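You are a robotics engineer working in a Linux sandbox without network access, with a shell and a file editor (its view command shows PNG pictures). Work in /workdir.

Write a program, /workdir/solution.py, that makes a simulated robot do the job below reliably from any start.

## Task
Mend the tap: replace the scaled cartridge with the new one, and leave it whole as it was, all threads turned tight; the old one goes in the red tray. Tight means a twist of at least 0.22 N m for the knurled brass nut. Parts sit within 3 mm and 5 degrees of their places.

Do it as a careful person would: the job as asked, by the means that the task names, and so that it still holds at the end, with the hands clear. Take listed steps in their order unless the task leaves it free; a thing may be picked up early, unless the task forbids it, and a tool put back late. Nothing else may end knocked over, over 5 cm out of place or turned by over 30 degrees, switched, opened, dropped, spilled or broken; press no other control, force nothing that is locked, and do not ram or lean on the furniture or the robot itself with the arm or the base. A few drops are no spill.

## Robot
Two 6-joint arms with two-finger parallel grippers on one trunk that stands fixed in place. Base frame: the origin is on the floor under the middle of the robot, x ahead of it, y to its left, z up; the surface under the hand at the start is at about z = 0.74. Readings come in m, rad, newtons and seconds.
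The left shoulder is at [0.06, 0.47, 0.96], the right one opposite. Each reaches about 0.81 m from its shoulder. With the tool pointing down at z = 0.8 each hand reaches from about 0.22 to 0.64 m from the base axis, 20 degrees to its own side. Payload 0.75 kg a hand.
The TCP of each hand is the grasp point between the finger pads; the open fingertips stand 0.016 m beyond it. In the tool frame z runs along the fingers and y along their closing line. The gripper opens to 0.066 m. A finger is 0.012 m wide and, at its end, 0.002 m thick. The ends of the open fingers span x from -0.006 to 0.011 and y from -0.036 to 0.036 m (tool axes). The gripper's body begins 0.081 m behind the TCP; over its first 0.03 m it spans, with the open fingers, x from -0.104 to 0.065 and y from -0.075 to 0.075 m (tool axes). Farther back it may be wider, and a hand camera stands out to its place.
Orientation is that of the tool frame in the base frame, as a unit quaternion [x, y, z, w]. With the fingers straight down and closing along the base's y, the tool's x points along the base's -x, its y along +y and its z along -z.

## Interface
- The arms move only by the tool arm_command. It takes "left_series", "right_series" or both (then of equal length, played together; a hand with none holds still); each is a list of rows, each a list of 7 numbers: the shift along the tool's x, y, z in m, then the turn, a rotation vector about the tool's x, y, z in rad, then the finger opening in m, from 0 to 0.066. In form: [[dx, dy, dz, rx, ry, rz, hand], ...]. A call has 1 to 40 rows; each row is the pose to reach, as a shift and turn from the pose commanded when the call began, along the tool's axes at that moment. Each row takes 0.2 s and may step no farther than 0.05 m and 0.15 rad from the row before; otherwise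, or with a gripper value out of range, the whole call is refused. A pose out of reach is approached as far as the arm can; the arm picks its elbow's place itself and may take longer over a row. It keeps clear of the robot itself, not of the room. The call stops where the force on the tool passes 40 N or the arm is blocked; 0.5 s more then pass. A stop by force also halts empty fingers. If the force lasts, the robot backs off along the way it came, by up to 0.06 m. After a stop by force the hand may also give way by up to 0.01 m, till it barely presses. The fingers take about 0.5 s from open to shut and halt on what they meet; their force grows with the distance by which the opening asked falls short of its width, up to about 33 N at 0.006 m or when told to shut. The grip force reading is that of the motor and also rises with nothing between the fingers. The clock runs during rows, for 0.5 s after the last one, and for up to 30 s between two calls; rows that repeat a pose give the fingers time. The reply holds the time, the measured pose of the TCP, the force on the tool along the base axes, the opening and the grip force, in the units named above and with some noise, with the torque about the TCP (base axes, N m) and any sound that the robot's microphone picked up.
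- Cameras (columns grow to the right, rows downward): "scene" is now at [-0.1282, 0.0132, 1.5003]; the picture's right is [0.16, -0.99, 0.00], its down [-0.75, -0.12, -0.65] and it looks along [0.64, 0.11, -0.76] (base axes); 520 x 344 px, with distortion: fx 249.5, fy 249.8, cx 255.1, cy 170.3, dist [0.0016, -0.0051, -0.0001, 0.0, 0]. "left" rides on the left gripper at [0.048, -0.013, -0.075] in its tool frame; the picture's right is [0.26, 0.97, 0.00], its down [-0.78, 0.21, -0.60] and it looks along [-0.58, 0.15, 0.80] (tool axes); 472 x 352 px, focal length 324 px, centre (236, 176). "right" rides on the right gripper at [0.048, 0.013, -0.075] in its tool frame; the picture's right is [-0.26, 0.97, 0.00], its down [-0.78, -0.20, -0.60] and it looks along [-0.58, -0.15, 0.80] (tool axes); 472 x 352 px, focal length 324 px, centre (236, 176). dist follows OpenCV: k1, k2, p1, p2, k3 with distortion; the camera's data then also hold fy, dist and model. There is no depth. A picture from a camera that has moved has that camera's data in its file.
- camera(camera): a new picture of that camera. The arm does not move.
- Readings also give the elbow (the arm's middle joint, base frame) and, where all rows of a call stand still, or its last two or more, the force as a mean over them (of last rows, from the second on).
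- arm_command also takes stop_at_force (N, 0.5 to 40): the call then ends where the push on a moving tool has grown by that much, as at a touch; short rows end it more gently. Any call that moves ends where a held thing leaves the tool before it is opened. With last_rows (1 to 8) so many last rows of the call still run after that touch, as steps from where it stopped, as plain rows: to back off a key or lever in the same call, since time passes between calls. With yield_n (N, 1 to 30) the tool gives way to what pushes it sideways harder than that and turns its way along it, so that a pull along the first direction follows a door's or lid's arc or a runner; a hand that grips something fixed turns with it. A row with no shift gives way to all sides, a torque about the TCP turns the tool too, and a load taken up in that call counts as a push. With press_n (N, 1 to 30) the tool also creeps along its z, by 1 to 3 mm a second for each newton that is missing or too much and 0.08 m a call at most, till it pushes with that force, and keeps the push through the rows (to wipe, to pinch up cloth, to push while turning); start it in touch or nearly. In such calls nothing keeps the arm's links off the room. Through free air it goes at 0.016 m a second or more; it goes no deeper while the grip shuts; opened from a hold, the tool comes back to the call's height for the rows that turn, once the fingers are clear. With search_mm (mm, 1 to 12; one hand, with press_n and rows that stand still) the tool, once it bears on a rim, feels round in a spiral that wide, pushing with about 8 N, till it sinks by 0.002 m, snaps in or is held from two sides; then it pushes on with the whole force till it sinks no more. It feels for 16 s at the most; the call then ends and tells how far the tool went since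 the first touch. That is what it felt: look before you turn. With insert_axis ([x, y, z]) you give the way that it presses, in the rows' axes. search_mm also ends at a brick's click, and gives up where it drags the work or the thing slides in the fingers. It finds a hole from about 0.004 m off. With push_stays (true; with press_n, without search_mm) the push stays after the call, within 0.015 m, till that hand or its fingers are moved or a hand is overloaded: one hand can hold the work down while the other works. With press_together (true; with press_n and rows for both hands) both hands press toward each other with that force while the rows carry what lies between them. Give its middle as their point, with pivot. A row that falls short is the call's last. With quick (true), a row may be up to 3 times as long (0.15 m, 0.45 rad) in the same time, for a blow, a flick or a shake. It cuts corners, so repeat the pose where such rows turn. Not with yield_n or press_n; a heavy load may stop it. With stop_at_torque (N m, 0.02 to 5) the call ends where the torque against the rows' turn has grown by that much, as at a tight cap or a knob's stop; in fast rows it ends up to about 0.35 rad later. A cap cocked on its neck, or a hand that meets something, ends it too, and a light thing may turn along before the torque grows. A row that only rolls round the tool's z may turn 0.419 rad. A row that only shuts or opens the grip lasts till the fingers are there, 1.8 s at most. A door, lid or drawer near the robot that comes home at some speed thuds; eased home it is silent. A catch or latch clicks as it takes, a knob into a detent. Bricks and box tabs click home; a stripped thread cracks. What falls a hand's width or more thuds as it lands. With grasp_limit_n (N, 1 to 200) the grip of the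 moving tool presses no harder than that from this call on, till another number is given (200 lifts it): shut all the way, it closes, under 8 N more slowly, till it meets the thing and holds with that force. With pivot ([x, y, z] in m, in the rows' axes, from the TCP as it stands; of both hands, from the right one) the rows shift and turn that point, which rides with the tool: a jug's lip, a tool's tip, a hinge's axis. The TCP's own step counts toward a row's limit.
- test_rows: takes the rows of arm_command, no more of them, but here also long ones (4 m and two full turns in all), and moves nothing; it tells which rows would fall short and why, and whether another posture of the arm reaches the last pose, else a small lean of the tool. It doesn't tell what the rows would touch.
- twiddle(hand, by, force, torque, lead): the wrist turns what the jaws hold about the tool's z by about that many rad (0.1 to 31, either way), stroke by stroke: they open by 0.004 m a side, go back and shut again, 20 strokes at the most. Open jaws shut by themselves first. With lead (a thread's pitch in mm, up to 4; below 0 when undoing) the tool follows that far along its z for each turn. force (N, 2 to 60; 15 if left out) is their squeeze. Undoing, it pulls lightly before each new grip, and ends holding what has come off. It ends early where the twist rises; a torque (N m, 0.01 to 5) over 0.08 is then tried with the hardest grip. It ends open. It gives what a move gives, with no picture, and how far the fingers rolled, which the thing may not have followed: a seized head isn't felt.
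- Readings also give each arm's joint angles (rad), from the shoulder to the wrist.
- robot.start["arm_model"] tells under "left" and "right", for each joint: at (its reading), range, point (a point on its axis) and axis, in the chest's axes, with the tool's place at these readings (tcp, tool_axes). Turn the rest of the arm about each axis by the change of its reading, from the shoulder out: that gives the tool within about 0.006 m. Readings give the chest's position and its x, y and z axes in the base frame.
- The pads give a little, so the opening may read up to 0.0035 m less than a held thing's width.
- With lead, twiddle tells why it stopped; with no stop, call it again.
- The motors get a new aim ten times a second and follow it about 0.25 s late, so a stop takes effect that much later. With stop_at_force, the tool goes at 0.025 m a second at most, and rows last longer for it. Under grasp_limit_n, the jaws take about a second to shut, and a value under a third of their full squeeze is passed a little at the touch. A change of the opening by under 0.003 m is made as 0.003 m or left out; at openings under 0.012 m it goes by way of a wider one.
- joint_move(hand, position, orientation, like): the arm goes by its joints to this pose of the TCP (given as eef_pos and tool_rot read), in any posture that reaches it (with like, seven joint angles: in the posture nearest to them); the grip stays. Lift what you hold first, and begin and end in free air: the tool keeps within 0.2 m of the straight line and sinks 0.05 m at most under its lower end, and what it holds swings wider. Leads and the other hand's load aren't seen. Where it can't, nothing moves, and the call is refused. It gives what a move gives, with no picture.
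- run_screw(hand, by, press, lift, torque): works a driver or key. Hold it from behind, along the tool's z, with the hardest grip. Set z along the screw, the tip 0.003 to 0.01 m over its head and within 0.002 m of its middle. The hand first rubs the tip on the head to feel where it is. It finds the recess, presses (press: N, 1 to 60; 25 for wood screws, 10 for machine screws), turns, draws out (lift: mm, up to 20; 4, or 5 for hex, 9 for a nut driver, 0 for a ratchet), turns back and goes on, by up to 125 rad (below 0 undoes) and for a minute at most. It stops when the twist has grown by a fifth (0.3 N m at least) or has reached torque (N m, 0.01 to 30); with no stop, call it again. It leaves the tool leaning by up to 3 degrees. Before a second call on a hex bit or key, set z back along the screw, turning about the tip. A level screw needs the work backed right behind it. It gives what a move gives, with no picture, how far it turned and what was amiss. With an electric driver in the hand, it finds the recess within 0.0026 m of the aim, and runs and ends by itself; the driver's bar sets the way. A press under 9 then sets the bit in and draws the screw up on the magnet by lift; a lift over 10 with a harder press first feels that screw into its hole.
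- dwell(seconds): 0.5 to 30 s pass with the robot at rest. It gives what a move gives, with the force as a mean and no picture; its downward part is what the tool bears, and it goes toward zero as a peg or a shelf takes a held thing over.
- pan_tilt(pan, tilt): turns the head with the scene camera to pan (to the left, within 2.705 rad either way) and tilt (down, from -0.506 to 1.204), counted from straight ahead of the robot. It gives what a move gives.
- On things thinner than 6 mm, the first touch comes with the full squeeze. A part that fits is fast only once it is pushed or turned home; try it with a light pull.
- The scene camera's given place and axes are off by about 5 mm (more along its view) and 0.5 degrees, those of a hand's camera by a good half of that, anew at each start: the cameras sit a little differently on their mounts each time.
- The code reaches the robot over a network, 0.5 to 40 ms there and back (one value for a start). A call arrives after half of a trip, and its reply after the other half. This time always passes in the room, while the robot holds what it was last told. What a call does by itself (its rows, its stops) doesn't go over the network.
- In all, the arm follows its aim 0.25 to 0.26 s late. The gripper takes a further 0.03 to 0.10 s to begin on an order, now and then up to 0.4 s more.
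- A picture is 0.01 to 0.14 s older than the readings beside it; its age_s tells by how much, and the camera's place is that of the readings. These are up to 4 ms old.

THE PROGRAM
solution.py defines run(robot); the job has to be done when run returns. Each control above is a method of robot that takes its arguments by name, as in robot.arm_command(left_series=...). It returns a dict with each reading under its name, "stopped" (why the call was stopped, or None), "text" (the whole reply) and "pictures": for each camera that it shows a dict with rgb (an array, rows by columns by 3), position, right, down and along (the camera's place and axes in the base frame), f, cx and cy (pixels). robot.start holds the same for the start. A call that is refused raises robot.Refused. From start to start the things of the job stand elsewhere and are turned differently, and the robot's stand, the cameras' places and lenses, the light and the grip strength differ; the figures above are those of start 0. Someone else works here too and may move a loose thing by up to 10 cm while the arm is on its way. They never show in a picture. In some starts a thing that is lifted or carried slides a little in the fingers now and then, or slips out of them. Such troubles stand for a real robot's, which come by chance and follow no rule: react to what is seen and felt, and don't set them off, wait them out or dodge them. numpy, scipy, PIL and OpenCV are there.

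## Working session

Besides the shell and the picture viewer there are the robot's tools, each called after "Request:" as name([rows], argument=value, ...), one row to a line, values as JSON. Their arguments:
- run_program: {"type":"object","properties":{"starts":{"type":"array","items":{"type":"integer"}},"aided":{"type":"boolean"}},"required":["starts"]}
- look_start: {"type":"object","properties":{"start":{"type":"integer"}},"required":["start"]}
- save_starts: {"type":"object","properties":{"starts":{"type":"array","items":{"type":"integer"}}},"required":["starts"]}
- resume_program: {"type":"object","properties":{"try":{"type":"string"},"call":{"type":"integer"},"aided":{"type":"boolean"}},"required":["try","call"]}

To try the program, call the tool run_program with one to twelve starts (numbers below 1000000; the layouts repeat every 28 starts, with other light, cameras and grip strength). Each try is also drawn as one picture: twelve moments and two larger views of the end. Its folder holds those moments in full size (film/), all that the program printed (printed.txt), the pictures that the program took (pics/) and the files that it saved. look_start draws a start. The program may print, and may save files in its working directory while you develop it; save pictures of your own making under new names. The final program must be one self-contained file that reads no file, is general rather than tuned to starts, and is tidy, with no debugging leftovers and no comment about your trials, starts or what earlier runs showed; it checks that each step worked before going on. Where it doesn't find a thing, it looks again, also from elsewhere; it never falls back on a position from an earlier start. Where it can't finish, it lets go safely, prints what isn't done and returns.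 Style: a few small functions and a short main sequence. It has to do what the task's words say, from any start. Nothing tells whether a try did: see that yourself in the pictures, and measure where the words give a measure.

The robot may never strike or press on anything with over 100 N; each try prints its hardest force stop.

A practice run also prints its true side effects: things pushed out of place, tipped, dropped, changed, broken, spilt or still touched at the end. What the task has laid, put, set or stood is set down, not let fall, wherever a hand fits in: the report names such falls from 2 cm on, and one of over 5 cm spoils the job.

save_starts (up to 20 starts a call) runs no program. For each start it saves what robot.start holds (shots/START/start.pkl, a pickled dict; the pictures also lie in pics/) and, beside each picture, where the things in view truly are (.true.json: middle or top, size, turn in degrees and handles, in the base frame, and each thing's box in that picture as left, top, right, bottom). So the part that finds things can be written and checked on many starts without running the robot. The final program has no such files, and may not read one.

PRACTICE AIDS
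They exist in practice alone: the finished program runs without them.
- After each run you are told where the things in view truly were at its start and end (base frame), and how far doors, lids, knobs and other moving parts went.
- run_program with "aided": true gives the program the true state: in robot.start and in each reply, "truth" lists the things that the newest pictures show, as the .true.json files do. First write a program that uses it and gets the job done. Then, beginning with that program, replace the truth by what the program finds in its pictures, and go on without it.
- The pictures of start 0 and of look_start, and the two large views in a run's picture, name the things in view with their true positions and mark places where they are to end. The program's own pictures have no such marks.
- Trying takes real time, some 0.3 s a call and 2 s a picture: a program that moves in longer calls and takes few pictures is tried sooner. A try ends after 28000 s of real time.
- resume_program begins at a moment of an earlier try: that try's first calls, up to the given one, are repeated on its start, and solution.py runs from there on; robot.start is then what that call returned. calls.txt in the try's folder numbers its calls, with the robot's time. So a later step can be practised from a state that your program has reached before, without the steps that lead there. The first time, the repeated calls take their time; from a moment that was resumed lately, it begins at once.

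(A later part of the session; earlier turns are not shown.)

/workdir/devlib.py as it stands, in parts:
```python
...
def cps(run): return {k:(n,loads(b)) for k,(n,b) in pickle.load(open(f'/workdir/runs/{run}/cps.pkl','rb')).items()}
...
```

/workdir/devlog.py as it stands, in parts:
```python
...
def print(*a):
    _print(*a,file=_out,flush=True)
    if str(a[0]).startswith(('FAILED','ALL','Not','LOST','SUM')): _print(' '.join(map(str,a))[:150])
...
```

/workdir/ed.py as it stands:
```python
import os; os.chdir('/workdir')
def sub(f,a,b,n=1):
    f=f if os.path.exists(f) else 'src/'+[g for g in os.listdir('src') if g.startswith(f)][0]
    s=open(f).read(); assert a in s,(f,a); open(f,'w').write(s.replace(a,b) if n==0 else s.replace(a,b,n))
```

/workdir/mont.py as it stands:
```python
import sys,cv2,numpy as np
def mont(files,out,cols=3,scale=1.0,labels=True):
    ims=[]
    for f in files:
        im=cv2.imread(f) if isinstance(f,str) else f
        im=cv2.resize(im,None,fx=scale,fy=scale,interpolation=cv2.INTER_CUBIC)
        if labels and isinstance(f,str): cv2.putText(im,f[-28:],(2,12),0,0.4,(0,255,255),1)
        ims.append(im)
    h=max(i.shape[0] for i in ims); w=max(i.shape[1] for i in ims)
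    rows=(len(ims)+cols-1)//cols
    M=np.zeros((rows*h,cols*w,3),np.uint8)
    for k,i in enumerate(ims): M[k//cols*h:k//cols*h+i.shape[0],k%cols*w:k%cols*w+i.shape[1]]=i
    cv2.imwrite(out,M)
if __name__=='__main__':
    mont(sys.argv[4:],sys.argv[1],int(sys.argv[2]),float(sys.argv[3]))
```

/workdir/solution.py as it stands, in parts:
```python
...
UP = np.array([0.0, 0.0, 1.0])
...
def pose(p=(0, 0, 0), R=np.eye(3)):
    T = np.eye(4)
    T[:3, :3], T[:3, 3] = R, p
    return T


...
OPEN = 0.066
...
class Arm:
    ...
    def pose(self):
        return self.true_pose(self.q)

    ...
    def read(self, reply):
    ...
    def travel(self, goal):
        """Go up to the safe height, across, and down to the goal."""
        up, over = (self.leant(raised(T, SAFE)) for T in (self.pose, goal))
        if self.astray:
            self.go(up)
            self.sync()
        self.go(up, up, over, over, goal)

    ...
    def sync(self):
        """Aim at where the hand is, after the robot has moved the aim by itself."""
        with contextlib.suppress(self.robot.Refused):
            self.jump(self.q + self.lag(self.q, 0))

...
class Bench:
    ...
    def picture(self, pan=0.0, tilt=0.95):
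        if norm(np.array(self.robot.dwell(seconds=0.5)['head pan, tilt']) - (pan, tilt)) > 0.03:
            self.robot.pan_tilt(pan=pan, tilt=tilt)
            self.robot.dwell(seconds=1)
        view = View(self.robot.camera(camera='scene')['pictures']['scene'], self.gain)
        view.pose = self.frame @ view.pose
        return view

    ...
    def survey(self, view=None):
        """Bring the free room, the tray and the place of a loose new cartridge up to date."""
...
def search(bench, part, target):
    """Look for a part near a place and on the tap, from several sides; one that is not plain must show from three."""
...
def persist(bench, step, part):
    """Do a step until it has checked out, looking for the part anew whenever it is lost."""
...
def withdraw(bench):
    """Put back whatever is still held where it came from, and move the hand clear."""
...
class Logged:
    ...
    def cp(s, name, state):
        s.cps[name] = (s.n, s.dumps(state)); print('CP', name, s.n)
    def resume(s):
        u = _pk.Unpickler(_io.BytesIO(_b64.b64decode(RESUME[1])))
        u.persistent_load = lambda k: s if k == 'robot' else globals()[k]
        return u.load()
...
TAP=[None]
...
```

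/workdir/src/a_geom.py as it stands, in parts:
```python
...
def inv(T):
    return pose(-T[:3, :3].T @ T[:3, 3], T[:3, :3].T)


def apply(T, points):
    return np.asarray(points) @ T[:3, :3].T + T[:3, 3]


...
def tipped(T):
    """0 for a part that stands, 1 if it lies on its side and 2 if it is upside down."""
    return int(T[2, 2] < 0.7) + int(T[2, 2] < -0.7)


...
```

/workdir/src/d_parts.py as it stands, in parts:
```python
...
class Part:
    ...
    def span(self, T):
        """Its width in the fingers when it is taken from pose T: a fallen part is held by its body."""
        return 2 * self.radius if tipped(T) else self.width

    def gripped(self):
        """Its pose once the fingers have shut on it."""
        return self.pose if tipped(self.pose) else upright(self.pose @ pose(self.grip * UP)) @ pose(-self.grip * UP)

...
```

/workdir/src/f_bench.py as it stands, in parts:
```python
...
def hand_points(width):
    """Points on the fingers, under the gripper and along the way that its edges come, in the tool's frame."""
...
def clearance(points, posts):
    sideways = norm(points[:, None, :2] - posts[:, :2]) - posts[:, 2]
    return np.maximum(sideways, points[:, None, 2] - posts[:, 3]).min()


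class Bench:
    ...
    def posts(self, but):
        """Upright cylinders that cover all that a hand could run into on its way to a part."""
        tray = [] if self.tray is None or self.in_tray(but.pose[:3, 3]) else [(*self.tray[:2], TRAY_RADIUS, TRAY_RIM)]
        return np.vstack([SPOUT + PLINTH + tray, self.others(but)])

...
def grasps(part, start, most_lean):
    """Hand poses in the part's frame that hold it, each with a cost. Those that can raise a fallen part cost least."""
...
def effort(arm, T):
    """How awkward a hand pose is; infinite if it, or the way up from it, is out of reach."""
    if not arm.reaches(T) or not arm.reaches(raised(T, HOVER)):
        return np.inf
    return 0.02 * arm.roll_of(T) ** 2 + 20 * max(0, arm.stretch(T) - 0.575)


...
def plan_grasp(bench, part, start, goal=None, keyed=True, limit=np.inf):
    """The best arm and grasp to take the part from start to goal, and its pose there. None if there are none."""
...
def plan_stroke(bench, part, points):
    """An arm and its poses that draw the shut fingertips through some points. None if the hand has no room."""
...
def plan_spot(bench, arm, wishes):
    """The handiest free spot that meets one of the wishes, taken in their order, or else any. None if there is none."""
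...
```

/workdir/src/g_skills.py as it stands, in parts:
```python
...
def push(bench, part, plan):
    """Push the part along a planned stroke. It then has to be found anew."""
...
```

```bash
cd /workdir && cat > p22.py <<'E'
from ed import sub
sub('f_','''    raisable = lambda spot: not (tipped(spot) and arm.part.rolls) or plan_grasp(bench, arm.part, spot, limit=1.9)
    for wish in (*wishes, raisable, lambda spot: True):
''','''    def raisable(limit):
        return lambda spot: not (tipped(spot) and arm.part.rolls) or plan_grasp(bench, arm.part, spot, limit=limit)

    for wish in (*wishes, raisable(0.35), raisable(1.9), lambda spot: True):
''')
E
python3 p22.py; cat > t71.py <<'E'
from devlib import *
import time
run='050_start3038'
C=cps(run)
for name in ('lost430','lost476','lost523'):
    b=C[name][1]; part=b.parts[-1]; 
    start=part.gripped(); posts=b.posts(part); hand=hand_points(part.span(start))
    G=list(grasps(part,start,0.91))
    arm=b.main; arm.part=part; arm.hold=inv(G[5][0]); arm.width=0.033
    t=time.time(); spot=plan_spot(b,arm,()); print(name,time.time()-t,apply(spot,part.middle),spot[:3,2])
    for grasp,cost in grasps(part,spot,0.91):
        T=spot@grasp
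        if cost<2: print('   ',round(cost,2),round(effort(b.main,T),2),round(clearance(apply(T,hand),posts)*1000,1),T[:3,2])
E
OMP_NUM_THREADS=1 python3 t71.py; cat exp7.py | head -60; cat exp8.py | head -60; cat mk.py
```

```text
lost430 16.309322834014893 [ 0.024  -0.144   0.0174] [-0.9979  0.0646  0.    ]
    0.18 0.01 -11.7 [ 0.7817 -0.0506 -0.6216]
    0.13 0.13 -1.5 [ 0.6039 -0.0391 -0.7961]
lost476 0.8075990676879883 [ 0.012  -0.192   0.0174] [ 0.1878 -0.9822  0.    ]
    0.18 0.03 3.8 [-0.1471  0.7694 -0.6216]
    0.13 0.07 15.7 [-0.1137  0.5944 -0.7961]
lost523 0.8123033046722412 [ 0.012  -0.192   0.0174] [ 0.1878 -0.9822  0.    ]
    0.18 0.03 3.8 [-0.1471  0.7694 -0.6216]
    0.13 0.07 15.7 [-0.1137  0.5944 -0.7961]
def topple(bench,part,side,lean0=0.0):
    """dev only: lay a standing part over so that it falls on its side"""
    locate(bench,part); arm=bench.take_arm(bench.arm_for(part.pose[:3,3]))
    R=hand_rot(bearing(part.pose[:3,3]-arm.shoulder)+side,lean0)
    grasp=inv(part.gripped())@pose(apply(part.gripped(),part.grip*UP)-0.006*R[:,2],R)
    take(arm,part,grasp); lift(arm); bench.survey()
    for spot in free_spots(bench,arm,0.04):
        goals=[part.resting(spot[:3,3]*[1,1,0]+0.004*UP,hand_rot(bearing(spot[:3,3]-arm.shoulder)+sd,0.9)@arm.hold[:3,:3]) for sd in (0.9,-0.9,0.5,-0.5,0)]
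        goals=[g for g in goals if effort(arm,g@inv(arm.hold))<9 and clearance(apply(g@inv(arm.hold),hand_points(OPEN)),bench.posts(part))>0.01]
        if goals: goal=goals[0]; break
    arm.travel(goal@inv(arm.hold)); arm.let_go(); arm.set_grip(OPEN)
    arm.go(backed(arm.pose,0.06)); arm.hover(arm.pose)
    part.pose=upright(goal); part.known=False
def stand(bench,part):
    find(bench,part); return True
def main(robot):
    if RESUME[0]:
        bench=robot.resume(); TAP[0]=bench.TAP
    else:
        bench=Bench(robot); bench.set_up(); bench.k=0
        true_part(robot,bench.parts[0]); bench.TAP=TAP[0]
    lever,shroud,nut,old,new=bench.parts
    todo=[lambda:persist(bench,lambda b,p:topple(b,p,0) or 1,new),lambda:persist(bench,stand,new),lambda:persist(bench,take_off,lever),lambda:persist(bench,take_off,shroud),
          lambda:persist(bench,lambda b,p:topple(b,p,0,-0.35) or 1,shroud),lambda:persist(bench,stand,shroud)]
        if k<bench.k: continue
        bench.k=k; robot.cp(f's{k}',bench)
        try: f(); print('SUM ok',k)
        except (Failed,Lost,StopIteration) as e:
            print('FAILED',k,repr(e)); withdraw(bench)
    bench.arm.travel(bench.arm.rest)
    bench.picture()
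def main(robot):
    arm=Arm(robot,'left')
    T0=arm.forward(arm.aim)
    for y in (0.35,0.25,0.15,0.05,-0.05,-0.12):
      for z in (0.77,0.82):
        for lean in (-0.65,0,0.45,0.9):
          for yaw in (0,-0.8,-1.57,1.57):
            if lean==0 and yaw in(-0.8,): continue
            rows=[];xs=np.arange(0.40,0.1,-0.015)
            for x in xs:
                T=inv(T0)@pose([x,y,z],hand_rot(yaw,lean))
                rows.append([*T[:3,3].tolist(),*rotvec(T[:3,:3]).tolist(),0.066])
            try:
                r=robot.test_rows(left_series=rows); t=r['text']
            except robot.Refused as e: t='REF '+str(e)
            print('P',y,z,lean,yaw,repr(t))
import sys,glob,pickle,base64
exp=sys.argv[1]
src=''.join(open(f).read() for f in sorted(glob.glob('/workdir/src/*.py')))
res=(0,'')
if len(sys.argv)>2:
    n,b=pickle.load(open(f'/workdir/runs/{sys.argv[2]}/cps.pkl','rb'))[sys.argv[3]]
    res=(n,base64.b64encode(b).decode()); print('resume',sys.argv[2],'call',n,len(b))
out=src+f'\nRESUME={res!r}\n'+open('/workdir/devlog.py').read()+open(exp).read()
compile(out,'solution.py','exec')
open('/workdir/solution.py','w').write(out)
```

```bash
cd /workdir && sed -n 1,60p devlog.py | cut -c1-260; cat exp3.py
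```

```text
import pickle as _pk, base64 as _b64, io as _io
np.set_printoptions(precision=4,suppress=True,linewidth=220)
_out=open('log.txt','w'); _print=print
def print(*a):
    _print(*a,file=_out,flush=True)
    if str(a[0]).startswith(('FAILED','ALL','Not','LOST','SUM')): _print(' '.join(map(str,a))[:150])
class Logged:
    """dev only: records every call and reply"""
    def __init__(s, robot):
        s._r = robot; s.start = robot.start; s.Refused = robot.Refused
        s.log = [('start', {}, robot.start)]; s.cps = {}; s.n = RESUME[0]
    def __getattr__(s, name):
        f = getattr(s._r, name)
        def call(**kw):
            r = f(**kw); s.log.append((name, kw, r)); s.n += 1; return r
        return call
    def note(s, *a): s.log.append(('note', {}, s.dumps(a)))
    def seen(s, tag, arm, part, view, guess, T, score):
        tru = true_part(s, part)
        v = copy.copy(view); v.rgb = v.rgb.clip(0, 255).astype(np.uint8)
        s.note('seen', tag, arm.side, part.name, v, arm.pose, arm.width, guess, T, score, tru)
        if T is None: print('   SEEN', tag, part.name, 'nothing', s.n); return
        o = f'   SEEN {tag} {part.name} {score:.2f} p{(T[:3,3]*1000).round(1)} yaw{np.degrees(bearing(T[:3,0])):.1f} tilt{np.degrees(T[:2,2]).round(1)} moved{((T-guess)[:3,3]*1000).round(1)}'
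        if tru is not None: o += f' TRUTHERR{((T[:3,3]-tru[0][:3,3])*1000).round(1)} {np.degrees(wrap(bearing(T[:3,0])-bearing(tru[0][:3,0]))):.0f} truetilt {tru[1]}'
        print(o, 'call', s.n)
    def dumps(s, state):
        f = _io.BytesIO(); p = _pk.Pickler(f)
        def pid(o):
            if o is s: return 'robot'
            if isinstance(o, (type, type(st))) and o.__name__ in globals() and globals()[o.__name__] is o and o.__module__ == Logged.__module__: return o.__name__
        p.persistent_id = pid; p.dump(state); return f.getvalue()
    def cp(s, name, state):
        s.cps[name] = (s.n, s.dumps(state)); print('CP', name, s.n)
    def resume(s):
        u = _pk.Unpickler(_io.BytesIO(_b64.b64decode(RESUME[1])))
        u.persistent_load = lambda k: s if k == 'robot' else globals()[k]
        return u.load()
    def save(s): _pk.dump(s.log, open('log.pkl', 'wb')); _pk.dump(s.cps, open('cps.pkl', 'wb'))
def st(a,tag='',goal=None):
    T=a.pose
    o=f"{tag} t{a.reply['t']} p{(T[:3,3]*1000).round(1)} tilt{np.degrees(T[:2,2]).round(1)} yaw{np.degrees(wrap(hand_yaw(T))):.1f} F{a.force.round(1)} M{a.torque.round(2)} w{a.width*1000:.1f} ff{a.reply[a.side+'_finger_force']}"
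    if goal is not None: o+=f" err{((T[:3,3]-goal[:3,3])*1000).round(1)} {np.degrees(rotvec(T[:3,:3]@goal[:3,:3].T)).round(1)}"
    extra=[l for l in a.reply['text'].split('\n') if not l.startswith(('t:','left_','right_','chest','head pan','left joints','right joints','stops so far'))]
    print(o,*extra)
def run(robot):
    robot = Logged(robot)
    try: main(robot)
    finally: robot.save()
TAP=[None]
NAMES={'lever':('tap lever',(-0.034,0,0.0125)),'shroud':('chrome shroud',(0,0,0.0205)),'nut':('knurled brass nut',(0,0,0.0155)),'old cartridge':('scaled cartridge',(-0.0015,0,0.034)),'new cartridge':('new cartridge',(-0.0015,0,0.034))}
def true_part(robot,part):
    th=[r['truth'] for n,kw,r in robot.log if n!='note' and 'truth' in r]
    if not th: return None
    if TAP[0] is None:
        for T in th:
            d={t['name']:t for t in T if 'centre' in t}
            if 'chrome shroud' in d and 'tap lever' in d:
                TAP[0]=pose([*d['chrome shroud']['centre'][:2],0.74],turn(np.radians(d['tap lever']['yaw']+90))); break
    name,off=NAMES[part.name]
def main(robot):
    if RESUME[0]:
        bench=robot.resume(); TAP[0]=bench.TAP
    else:
        bench=Bench(robot); bench.set_up(); bench.k=0
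        true_part(robot,bench.parts[0]); bench.TAP=TAP[0]
    try:
        for k,(step,part) in enumerate(steps_of(bench)):
            if k<bench.k: continue
            bench.k=k; robot.cp(f's{k}',bench)
            persist(bench,step,part)
        print('ALL DONE')
    except Failed as e:
        print('FAILED',e); withdraw(bench)
    bench.arm.travel(bench.arm.rest)
    bench.picture()
    print('SUM',[l.split(None,1)[1].strip() for l in open('log.txt') if l.startswith('STEP')].__len__(),'steps',sum('wiggle' in l for l in open('log.txt')),'wiggles')
```

```bash
cd /workdir && cat > exp9.py <<'E'
def main(robot):
    bench=robot.resume(); TAP[0]=bench.TAP
    for a in bench.arms:
        a.part=None; a.read(robot.start); a.aim=a.q; a.grip=OPEN
    arm=bench.main; arm.sync(); bench.helper.sync()
    lever=bench.parts[0]; lever.known=False
    bench.survey(); search(bench,lever,np.array([-0.125,-0.122,0]),False)
    print('known',lever.known,lever.pose)
    axis=-lever.pose[:3,2]; edge=lever.pose[:3,3]-lever.radius*UP-0.0235*axis
    arc = ((0.048, 0.034), (0.028, 0.034), (0.014, 0.039), (0, 0.041), (-0.016, 0.039))
    plan=plan_stroke(bench, lever, [edge + out * axis + up * UP for out, up in arc])
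    try: push(bench,lever,plan)
    except Lost: pass
    lever.known=False
    bench.k=0; robot.cp('lostX',bench)
    try:
        persist(bench,take_off,lever)
        print('ALL DONE')
    except Failed as e:
        print('FAILED',e); withdraw(bench)
    robot.cp('end',bench)
    bench.arm.travel(bench.arm.rest)
    bench.picture()
E
python3 mk.py exp9.py 047_start3051 lost44; sed -i 's/^RESUME=(44,/RESUME=(128,/' solution.py; grep -c '^RESUME=(128' solution.py; sed -n 126,130p runs/048_start3051/calls.txt
```

```text
resume 047_start3051 call 44 595289
1
126 538.8 s camera
127 552.9 s arm_command
128 552.9 s camera
129 572.8 s arm_command
130 577.4 s arm_command
```

Request:
resume_program(try="048_start3051", call=128, aided=true)

```text
start 3051: the program ran to its end; ended at 1138 s after 197 calls; force stops 0; side effects: none; picture: runs/051_start3051/film.png
truly, at the start (base frame, m): new cartridge middle [0.499, -0.275, 0.774], turned -143.0 degrees; chrome shroud middle [0.412, -0.07, 0.831], turned -90.0 degrees; tap lever middle [0.378, -0.07, 0.866], turned -90.0 degrees; red tray top [0.359, 0.107, 0.744], turned -53.0 degrees; red tray middle [0.359, 0.107, 0.752], turned -53.0 degrees; leaflet middle [0.649, -0.065, 0.873], turned -91.0 degrees; valve head middle [0.417, 0.37, 0.767], turned -90.0 degrees; valve head middle [0.337, 0.41, 0.767], turned -90.0 degrees; thermometer middle [0.507, 0.38, 0.76], turned -90.0 degrees
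truly, at the end (base frame, m): new cartridge middle [0.499, -0.275, 0.774], turned -143.0 degrees; chrome shroud middle [0.412, -0.07, 0.831], turned -90.0 degrees; tap lever middle [0.345, -0.239, 0.752], turned 129.0 degrees; scaled cartridge middle [0.411, -0.07, 0.834], turned -90.0 degrees; red tray top [0.359, 0.107, 0.744], turned -53.0 degrees; valve head middle [0.337, 0.41, 0.767], turned -90.0 degrees; valve head middle [0.417, 0.45, 0.767], turned -90.0 degrees; valve head middle [0.417, 0.37, 0.767], turned -90.0 degrees; air vent middle [0.507, 0.45, 0.783], turned -90.0 degrees; thermometer middle [0.507, 0.38, 0.76], turned -90.0 degrees; drilled block middle [0.507, 0.415, 0.751], turned -90.0 degrees
truly, parts that move: element tester range dial turns from 0 (shut) to 150 (open) degrees: 0 at the start, 0 to 0 on the way, 0 at the end
LOST t762.6 p[ -59.8 -201.5  196.5] tilt[-0.2  0. ] yaw33.0 F[ 0.4  1.2 -6.9] M[ 0.11 -0.21  0.02] w65.4 ff0.0
LOST t876.4 p[ -81.1 -133.1  194.3] tilt[-1.   1.1] yaw119.8 F[ 0.3  0.4 -6.3] M[ 0.17 -0.12 -0.03] w65.4 ff0.1
LOST t1014.7 p[-106.6 -185.4  195. ] tilt[-11.3  36.6] yaw-72.1 F[ 0.3  1.5 -6.5] M[-0.11  0.05  0.09] w65.4 ff0.0
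LOST t1119.6 p[-102.4 -161.1  195.1] tilt[0.1 0.2] yaw53.4 F[ 0.4 -0.6 -7.1] M[ 0.15 -0.15  0.  ] w0.0 ff23.0
ALL DONE
```

```bash
cd /workdir && grep -v "slide" runs/051_start3051/log.txt | grep -v '^ \[' | cut -c1-190 | tail -70
```

```text
   SEEN scan True lever 0.62 p[-128.2 -122.3   22.1] yaw-26.5 tilt[25.8 51.2] moved[-127.8 -122.5  -91.4] TRUTHERR[39.8  3.1 15.6] 94 truetilt 90 call 134
   SEEN scan True lever 0.63 p[-117.2 -129.3   32.2] yaw-27.9 tilt[26.9 50.6] moved[-116.8 -129.5  -81.2] TRUTHERR[50.8 -3.9 25.7] 92 truetilt 90 call 136
   SEEN scan True lever 0.40 p[-170.1 -250.2   23.3] yaw-86.9 tilt[-57.2  -3.1] moved[-169.8 -250.4  -90.2] TRUTHERR[  -2.1 -124.8   16.8] 33 truetilt 90 call 139
   SEEN scan True lever 0.59 p[-127.1 -123.3   21.6] yaw-26.2 tilt[25.3 51.4] moved[-126.7 -123.5  -91.9] TRUTHERR[40.9  2.1 15.1] 94 truetilt 90 call 141
   SEEN scan True lever 0.55 p[-30.2 -24.8  25. ] yaw13.0 tilt[-12.9  55.8] moved[-29.8 -25.  -88.4] TRUTHERR[137.8 100.6  18.5] 133 truetilt 90 call 143
agreed 0.6616568412729081 [[ 0.8748  0.1434  0.4628 -0.1182]
known True [[ 0.8748  0.1434  0.4628 -0.1182]
push from t639.0 p[-126.3 -146.7   58.8] tilt[0.2 0.1] yaw49.1 F[2.2 1.6 5.4] M[-0.14  0.17 -0.05] w0.0 ff25.5 err[-0.   0.3  2.2] [ 0.1 -0.2  0.1]
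push to t644.4 p[-97.9 -90.7  59.6] tilt[-0.1  0.1] yaw49.1 F[-6.3 -8.7  2.1] M[ 0.21 -0.13 -0.05] w0.0 ff25.6 err[-1.2 -0.5 -0.6] [0.1 0.1 0.1]
CP lostX 151
STEP take_off lever
   SEEN scan True lever 0.72 p[-108.9  -94.6   18.2] yaw-36.4 tilt[0.1 0.1] moved[  9.3  34.4 -12.7] TRUTHERR[ 59.6 -35.1  18.7] 177 truetilt 180 call 156
   SEEN scan True lever 0.68 p[-112.7  -95.5   18.8] yaw-34.0 tilt[-2.6  0.2] moved[  5.5  33.5 -12.1] TRUTHERR[ 55.8 -36.   19.3] 179 truetilt 180 call 158
   SEEN scan True lever 0.82 p[-111.4  -95.9   22. ] yaw-32.2 tilt[-0.1  0. ] moved[ 6.8 33.1 -9. ] TRUTHERR[ 57.1 -36.4  22.5] -179 truetilt 180 call 161
   SEEN scan True lever 0.72 p[-110.9  -95.3   20.4] yaw-34.9 tilt[-2.9 -0.1] moved[  7.3  33.8 -10.6] TRUTHERR[ 57.6 -35.8  20.9] 178 truetilt 180 call 163
   SEEN scan True lever 0.82 p[-109.1  -96.3   19.5] yaw-34.4 tilt[ 0.  -0.1] moved[  9.1  32.7 -11.4] TRUTHERR[ 59.4 -36.8  20. ] 179 truetilt 180 call 165
agreed 0.8306189796106468 [[ 0.8255 -0.5626 -0.0456 -0.1094]
   SEEN see lever 0.90 p[-110.5  -96.4   21.3] yaw-34.6 tilt[-2.9  0.6] moved[-1.1 -0.2  1.1] TRUTHERR[ 58.  -36.9  21.8] 178 truetilt 180 call 167
   SEEN see lever 0.79 p[-110.3  -96.2   21.6] yaw-34.8 tilt[-2.9  0.6] moved[0.2 0.1 0.3] TRUTHERR[ 58.2 -36.8  22.1] 178 truetilt 180 call 172
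shut t737.0 p[-110.5  -95.4   26.9] tilt[-0.4  0.4] yaw55.1 F[-4.5 -5.8  0.9] M[ 0.15 -0.19  0.03] w46.8 ff32.8
   SEEN hand [0.72, 0.71, 0.65] lever 0.72 p[ -58.4 -204.9  189.4] yaw-53.7 tilt[-0.2  2.4] moved[ 1.1 -0.2 -1.1] TRUTHERR[ 41.5 -54.4  20.9] -180 truetilt 179 call 185
   SEEN see lever 0.81 p[ -61.6 -205.1   21.9] yaw-58.2 tilt[-1.5  2. ] moved[-1.9 -1.  -3.6] TRUTHERR[ 36.9 -57.6  21.4] 179 truetilt 180 call 196
LOST t762.6 p[ -59.8 -201.5  196.5] tilt[-0.2  0. ] yaw33.0 F[ 0.4  1.2 -6.9] M[ 0.11 -0.21  0.02] w65.4 ff0.0
CP lost197 197
STEP take_off lever
   SEEN scan True lever 0.77 p[ -63.6 -204.4   24.1] yaw-59.8 tilt[-0.1  0.1] moved[-2.   0.7  2.2] TRUTHERR[ 34.9 -57.   23.6] 177 truetilt 180 call 204
   SEEN scan True lever 0.72 p[ -61.7 -205.4   22. ] yaw-56.6 tilt[-0.9  0.2] moved[-0.1 -0.3  0.1] TRUTHERR[ 36.9 -57.9  21.5] -180 truetilt 180 call 206
   SEEN scan True lever 0.82 p[ -61.6 -204.9   21.5] yaw-55.8 tilt[-0.1 -0. ] moved[-0.   0.2 -0.4] TRUTHERR[ 36.9 -57.4  21. ] -179 truetilt 180 call 209
   SEEN scan True lever 0.77 p[ -61.4 -203.7   19.7] yaw-57.8 tilt[-2.1  1.5] moved[ 0.2  1.4 -2.2] TRUTHERR[ 37.1 -56.2  19.2] 179 truetilt 180 call 211
   SEEN scan True lever 0.81 p[ -60.6 -205.1   20. ] yaw-58.1 tilt[-0. -0.] moved[ 1.  -0.  -1.9] TRUTHERR[ 37.9 -57.6  19.5] 179 truetilt 180 call 213
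agreed 0.8437037858726381 [[ 0.5616 -0.8274 -0.003  -0.0616]
   SEEN see lever 0.78 p[ -61.5 -204.6   20.9] yaw-58.9 tilt[-0.2  0.1] moved[ 0.1  0.3 -0.7] TRUTHERR[ 37.  -57.1  20.4] 178 truetilt 180 call 215
   SEEN see lever 0.75 p[ -61.9 -204.5   21.5] yaw-59.4 tilt[-0.2 -0.1] moved[-0.4  0.1  0.6] TRUTHERR[ 36.7 -57.   21. ] 178 truetilt 180 call 220
shut t849.0 p[ -60.2 -203.1   25.7] tilt[0.3 0.3] yaw30.9 F[-3.9 -3.8  0.2] M[ 0.15 -0.18 -0.07] w46.5 ff33.1
   SEEN hand [0.68, 0.7, 0.68] lever 0.68 p[ -84.6 -130.2  187.1] yaw29.7 tilt[ 0.4 -1. ] moved[-0.9  1.  -1.6] TRUTHERR[58.5 35.3 22.6] 179 truetilt 178 call 229
   SEEN see lever 0.91 p[ -83.5 -130.8   21.1] yaw29.7 tilt[-1.9 -3.5] moved[ 0.9  1.3 -0.7] TRUTHERR[58.7 36.8 20.6] 179 truetilt 180 call 241
LOST t876.4 p[ -81.1 -133.1  194.3] tilt[-1.   1.1] yaw119.8 F[ 0.3  0.4 -6.3] M[ 0.17 -0.12 -0.03] w65.4 ff0.1
CP lost242 242
STEP take_off lever
   SEEN scan True lever 0.75 p[ -81.7 -130.7   18.5] yaw30.3 tilt[ 0. -0.] moved[ 1.8  0.1 -2.6] TRUTHERR[60.4 36.8 18. ] 179 truetilt 180 call 249
   SEEN scan True lever 0.70 p[ -84.4 -132.2   20.5] yaw28.9 tilt[-1.7 -0.6] moved[-0.9 -1.4 -0.6] TRUTHERR[57.8 35.3 20. ] 178 truetilt 180 call 251
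   SEEN scan True lever 0.81 p[ -84.1 -131.    23.7] yaw33.4 tilt[-1.2 -0.2] moved[-0.6 -0.2  2.6] TRUTHERR[58.1 36.5 23.2] -178 truetilt 180 call 254
   SEEN scan True lever 0.75 p[ -83.7 -131.5   20.9] yaw29.8 tilt[-1.5 -0.2] moved[-0.2 -0.7 -0.2] TRUTHERR[58.4 36.  20.4] 179 truetilt 180 call 256
   SEEN scan True lever 0.77 p[ -83.4 -131.6   21.2] yaw33.0 tilt[-0.  -0.1] moved[ 0.1 -0.9  0.2] TRUTHERR[58.7 35.9 20.7] -178 truetilt 180 call 258
agreed 0.8281117422821994 [[ 0.8475  0.5301 -0.0276 -0.0827]
   SEEN see lever 0.70 p[ -82.5 -134.    22.1] yaw31.3 tilt[-1.2  0.8] moved[ 0.3 -2.2  1.5] TRUTHERR[59.7 33.5 21.6] -180 truetilt 180 call 260
   SEEN see lever 0.62 p[ -78.7 -137.2   21.3] yaw30.6 tilt[ 1.3 -1.8] moved[ 3.7 -3.2 -0.8] TRUTHERR[63.4 30.3 21.8] 180 truetilt 180 call 265
shut t979.7 p[ -75.  -142.4   23.8] tilt[-21.   37.8] yaw120.8 F[-4.7 -2.2  1.3] M[0.1  0.23 0.09] w46.5 ff33.3
   SEEN hand [0.68, 0.68, 0.6] lever 0.68 p[-115.2 -157.   184.4] yaw-162.7 tilt[-17.   54.6] moved[ 0.1 -1.3 -3.5] TRUTHERR[-57.  -41.5  13.9] 162 truetilt 93 call 278
   SEEN see lever 0.63 p[-110.6 -152.3   23.2] yaw-162.1 tilt[-17.6  54.5] moved[ 5.9  2.3 -1.1] TRUTHERR[-37.6  11.2  16.7] -89 truetilt 90 call 289
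LOST t1014.7 p[-106.6 -185.4  195. ] tilt[-11.3  36.6] yaw-72.1 F[ 0.3  1.5 -6.5] M[-0.11  0.05  0.09] w65.4 ff0.0
CP lost290 290
STEP take_off lever
   SEEN scan True lever 0.64 p[-112.6 -152.3   23.1] yaw-162.2 tilt[-17.5  54.6] moved[-2.   0.  -0.1] TRUTHERR[-39.5  11.3  16.6] -89 truetilt 90 call 297
   SEEN scan True lever 0.52 p[-190.5 -220.4   22.3] yaw-0.5 tilt[ -0.5 -57.3] moved[-79.8 -68.1  -0.9] TRUTHERR[-117.4  -56.8   15.8] 72 truetilt 90 call 299
   SEEN scan True lever 0.56 p[-111.9 -151.7   21.7] yaw-163.3 tilt[-16.5  54.9] moved[-1.2  0.6 -1.5] TRUTHERR[-38.8  11.8  15.2] -90 truetilt 90 call 302
   SEEN scan True lever 0.52 p[-111.8 -153.6   22.9] yaw-167.0 tilt[-12.9  55.8] moved[-1.2 -1.4 -0.3] TRUTHERR[-38.8   9.9  16.4] -94 truetilt 90 call 304
   SEEN scan True lever 0.64 p[ -7.1 -65.2  24.9] yaw7.9 tilt[-7.9 56.7] moved[103.5  87.1   1.7] TRUTHERR[65.9 98.3 18.4] 81 truetilt 90 call 306
agreed 0.630783851259995 [[-0.94    0.1518 -0.3056 -0.1125]
push from t1111.3 p[-123.2 -100.2   49.6] tilt[0.1 0.2] yaw53.1 F[1.3 1.9 4.4] M[-0.24  0.08  0.04] w0.0 ff22.5 err[1.  2.3 1.4] [ 0.2 -0.1 -0.1]
push to t1116.9 p[-102.1 -160.8   52.9] tilt[0.1 0.2] yaw53.2 F[ 7.2  8.4 -5.8] M[-0.17  0.14  0.03] w0.0 ff22.6 err[ 2.5  2.6 -0.1] [ 0.2 -0.1 -0. ]
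LOST t1119.6 p[-102.4 -161.1  195.1] tilt[0.1 0.2] yaw53.4 F[ 0.4 -0.6 -7.1] M[ 0.15 -0.15  0.  ] w0.0 ff23.0
CP lost314 314
STEP take_off lever
   SEEN scan True lever 0.81 p[ -94.2 -190.2    0.6] yaw-141.0 tilt[0.  0.1] moved[ 18.3 -38.  -22.4] TRUTHERR[-0.7  0.2  1.1] 0 truetilt 0 call 322
ALL DONE
CP end 322
```

```bash
cd /workdir && cat > p23.py <<'E'
from ed import sub
sub('f_','''        return lambda spot: not (tipped(spot) and arm.part.rolls) or plan_grasp(bench, arm.part, spot, limit=limit)
''','''        gripped = (1, 2) if arm.part.rolls else (2,)
        return lambda spot: tipped(spot) not in gripped or plan_grasp(bench, arm.part, spot, limit=limit)
''')
E
python3 p23.py && python3 mk.py exp3.py && rm -rf src_c9 && cp -r src src_c9
```

```text
(no output)
```

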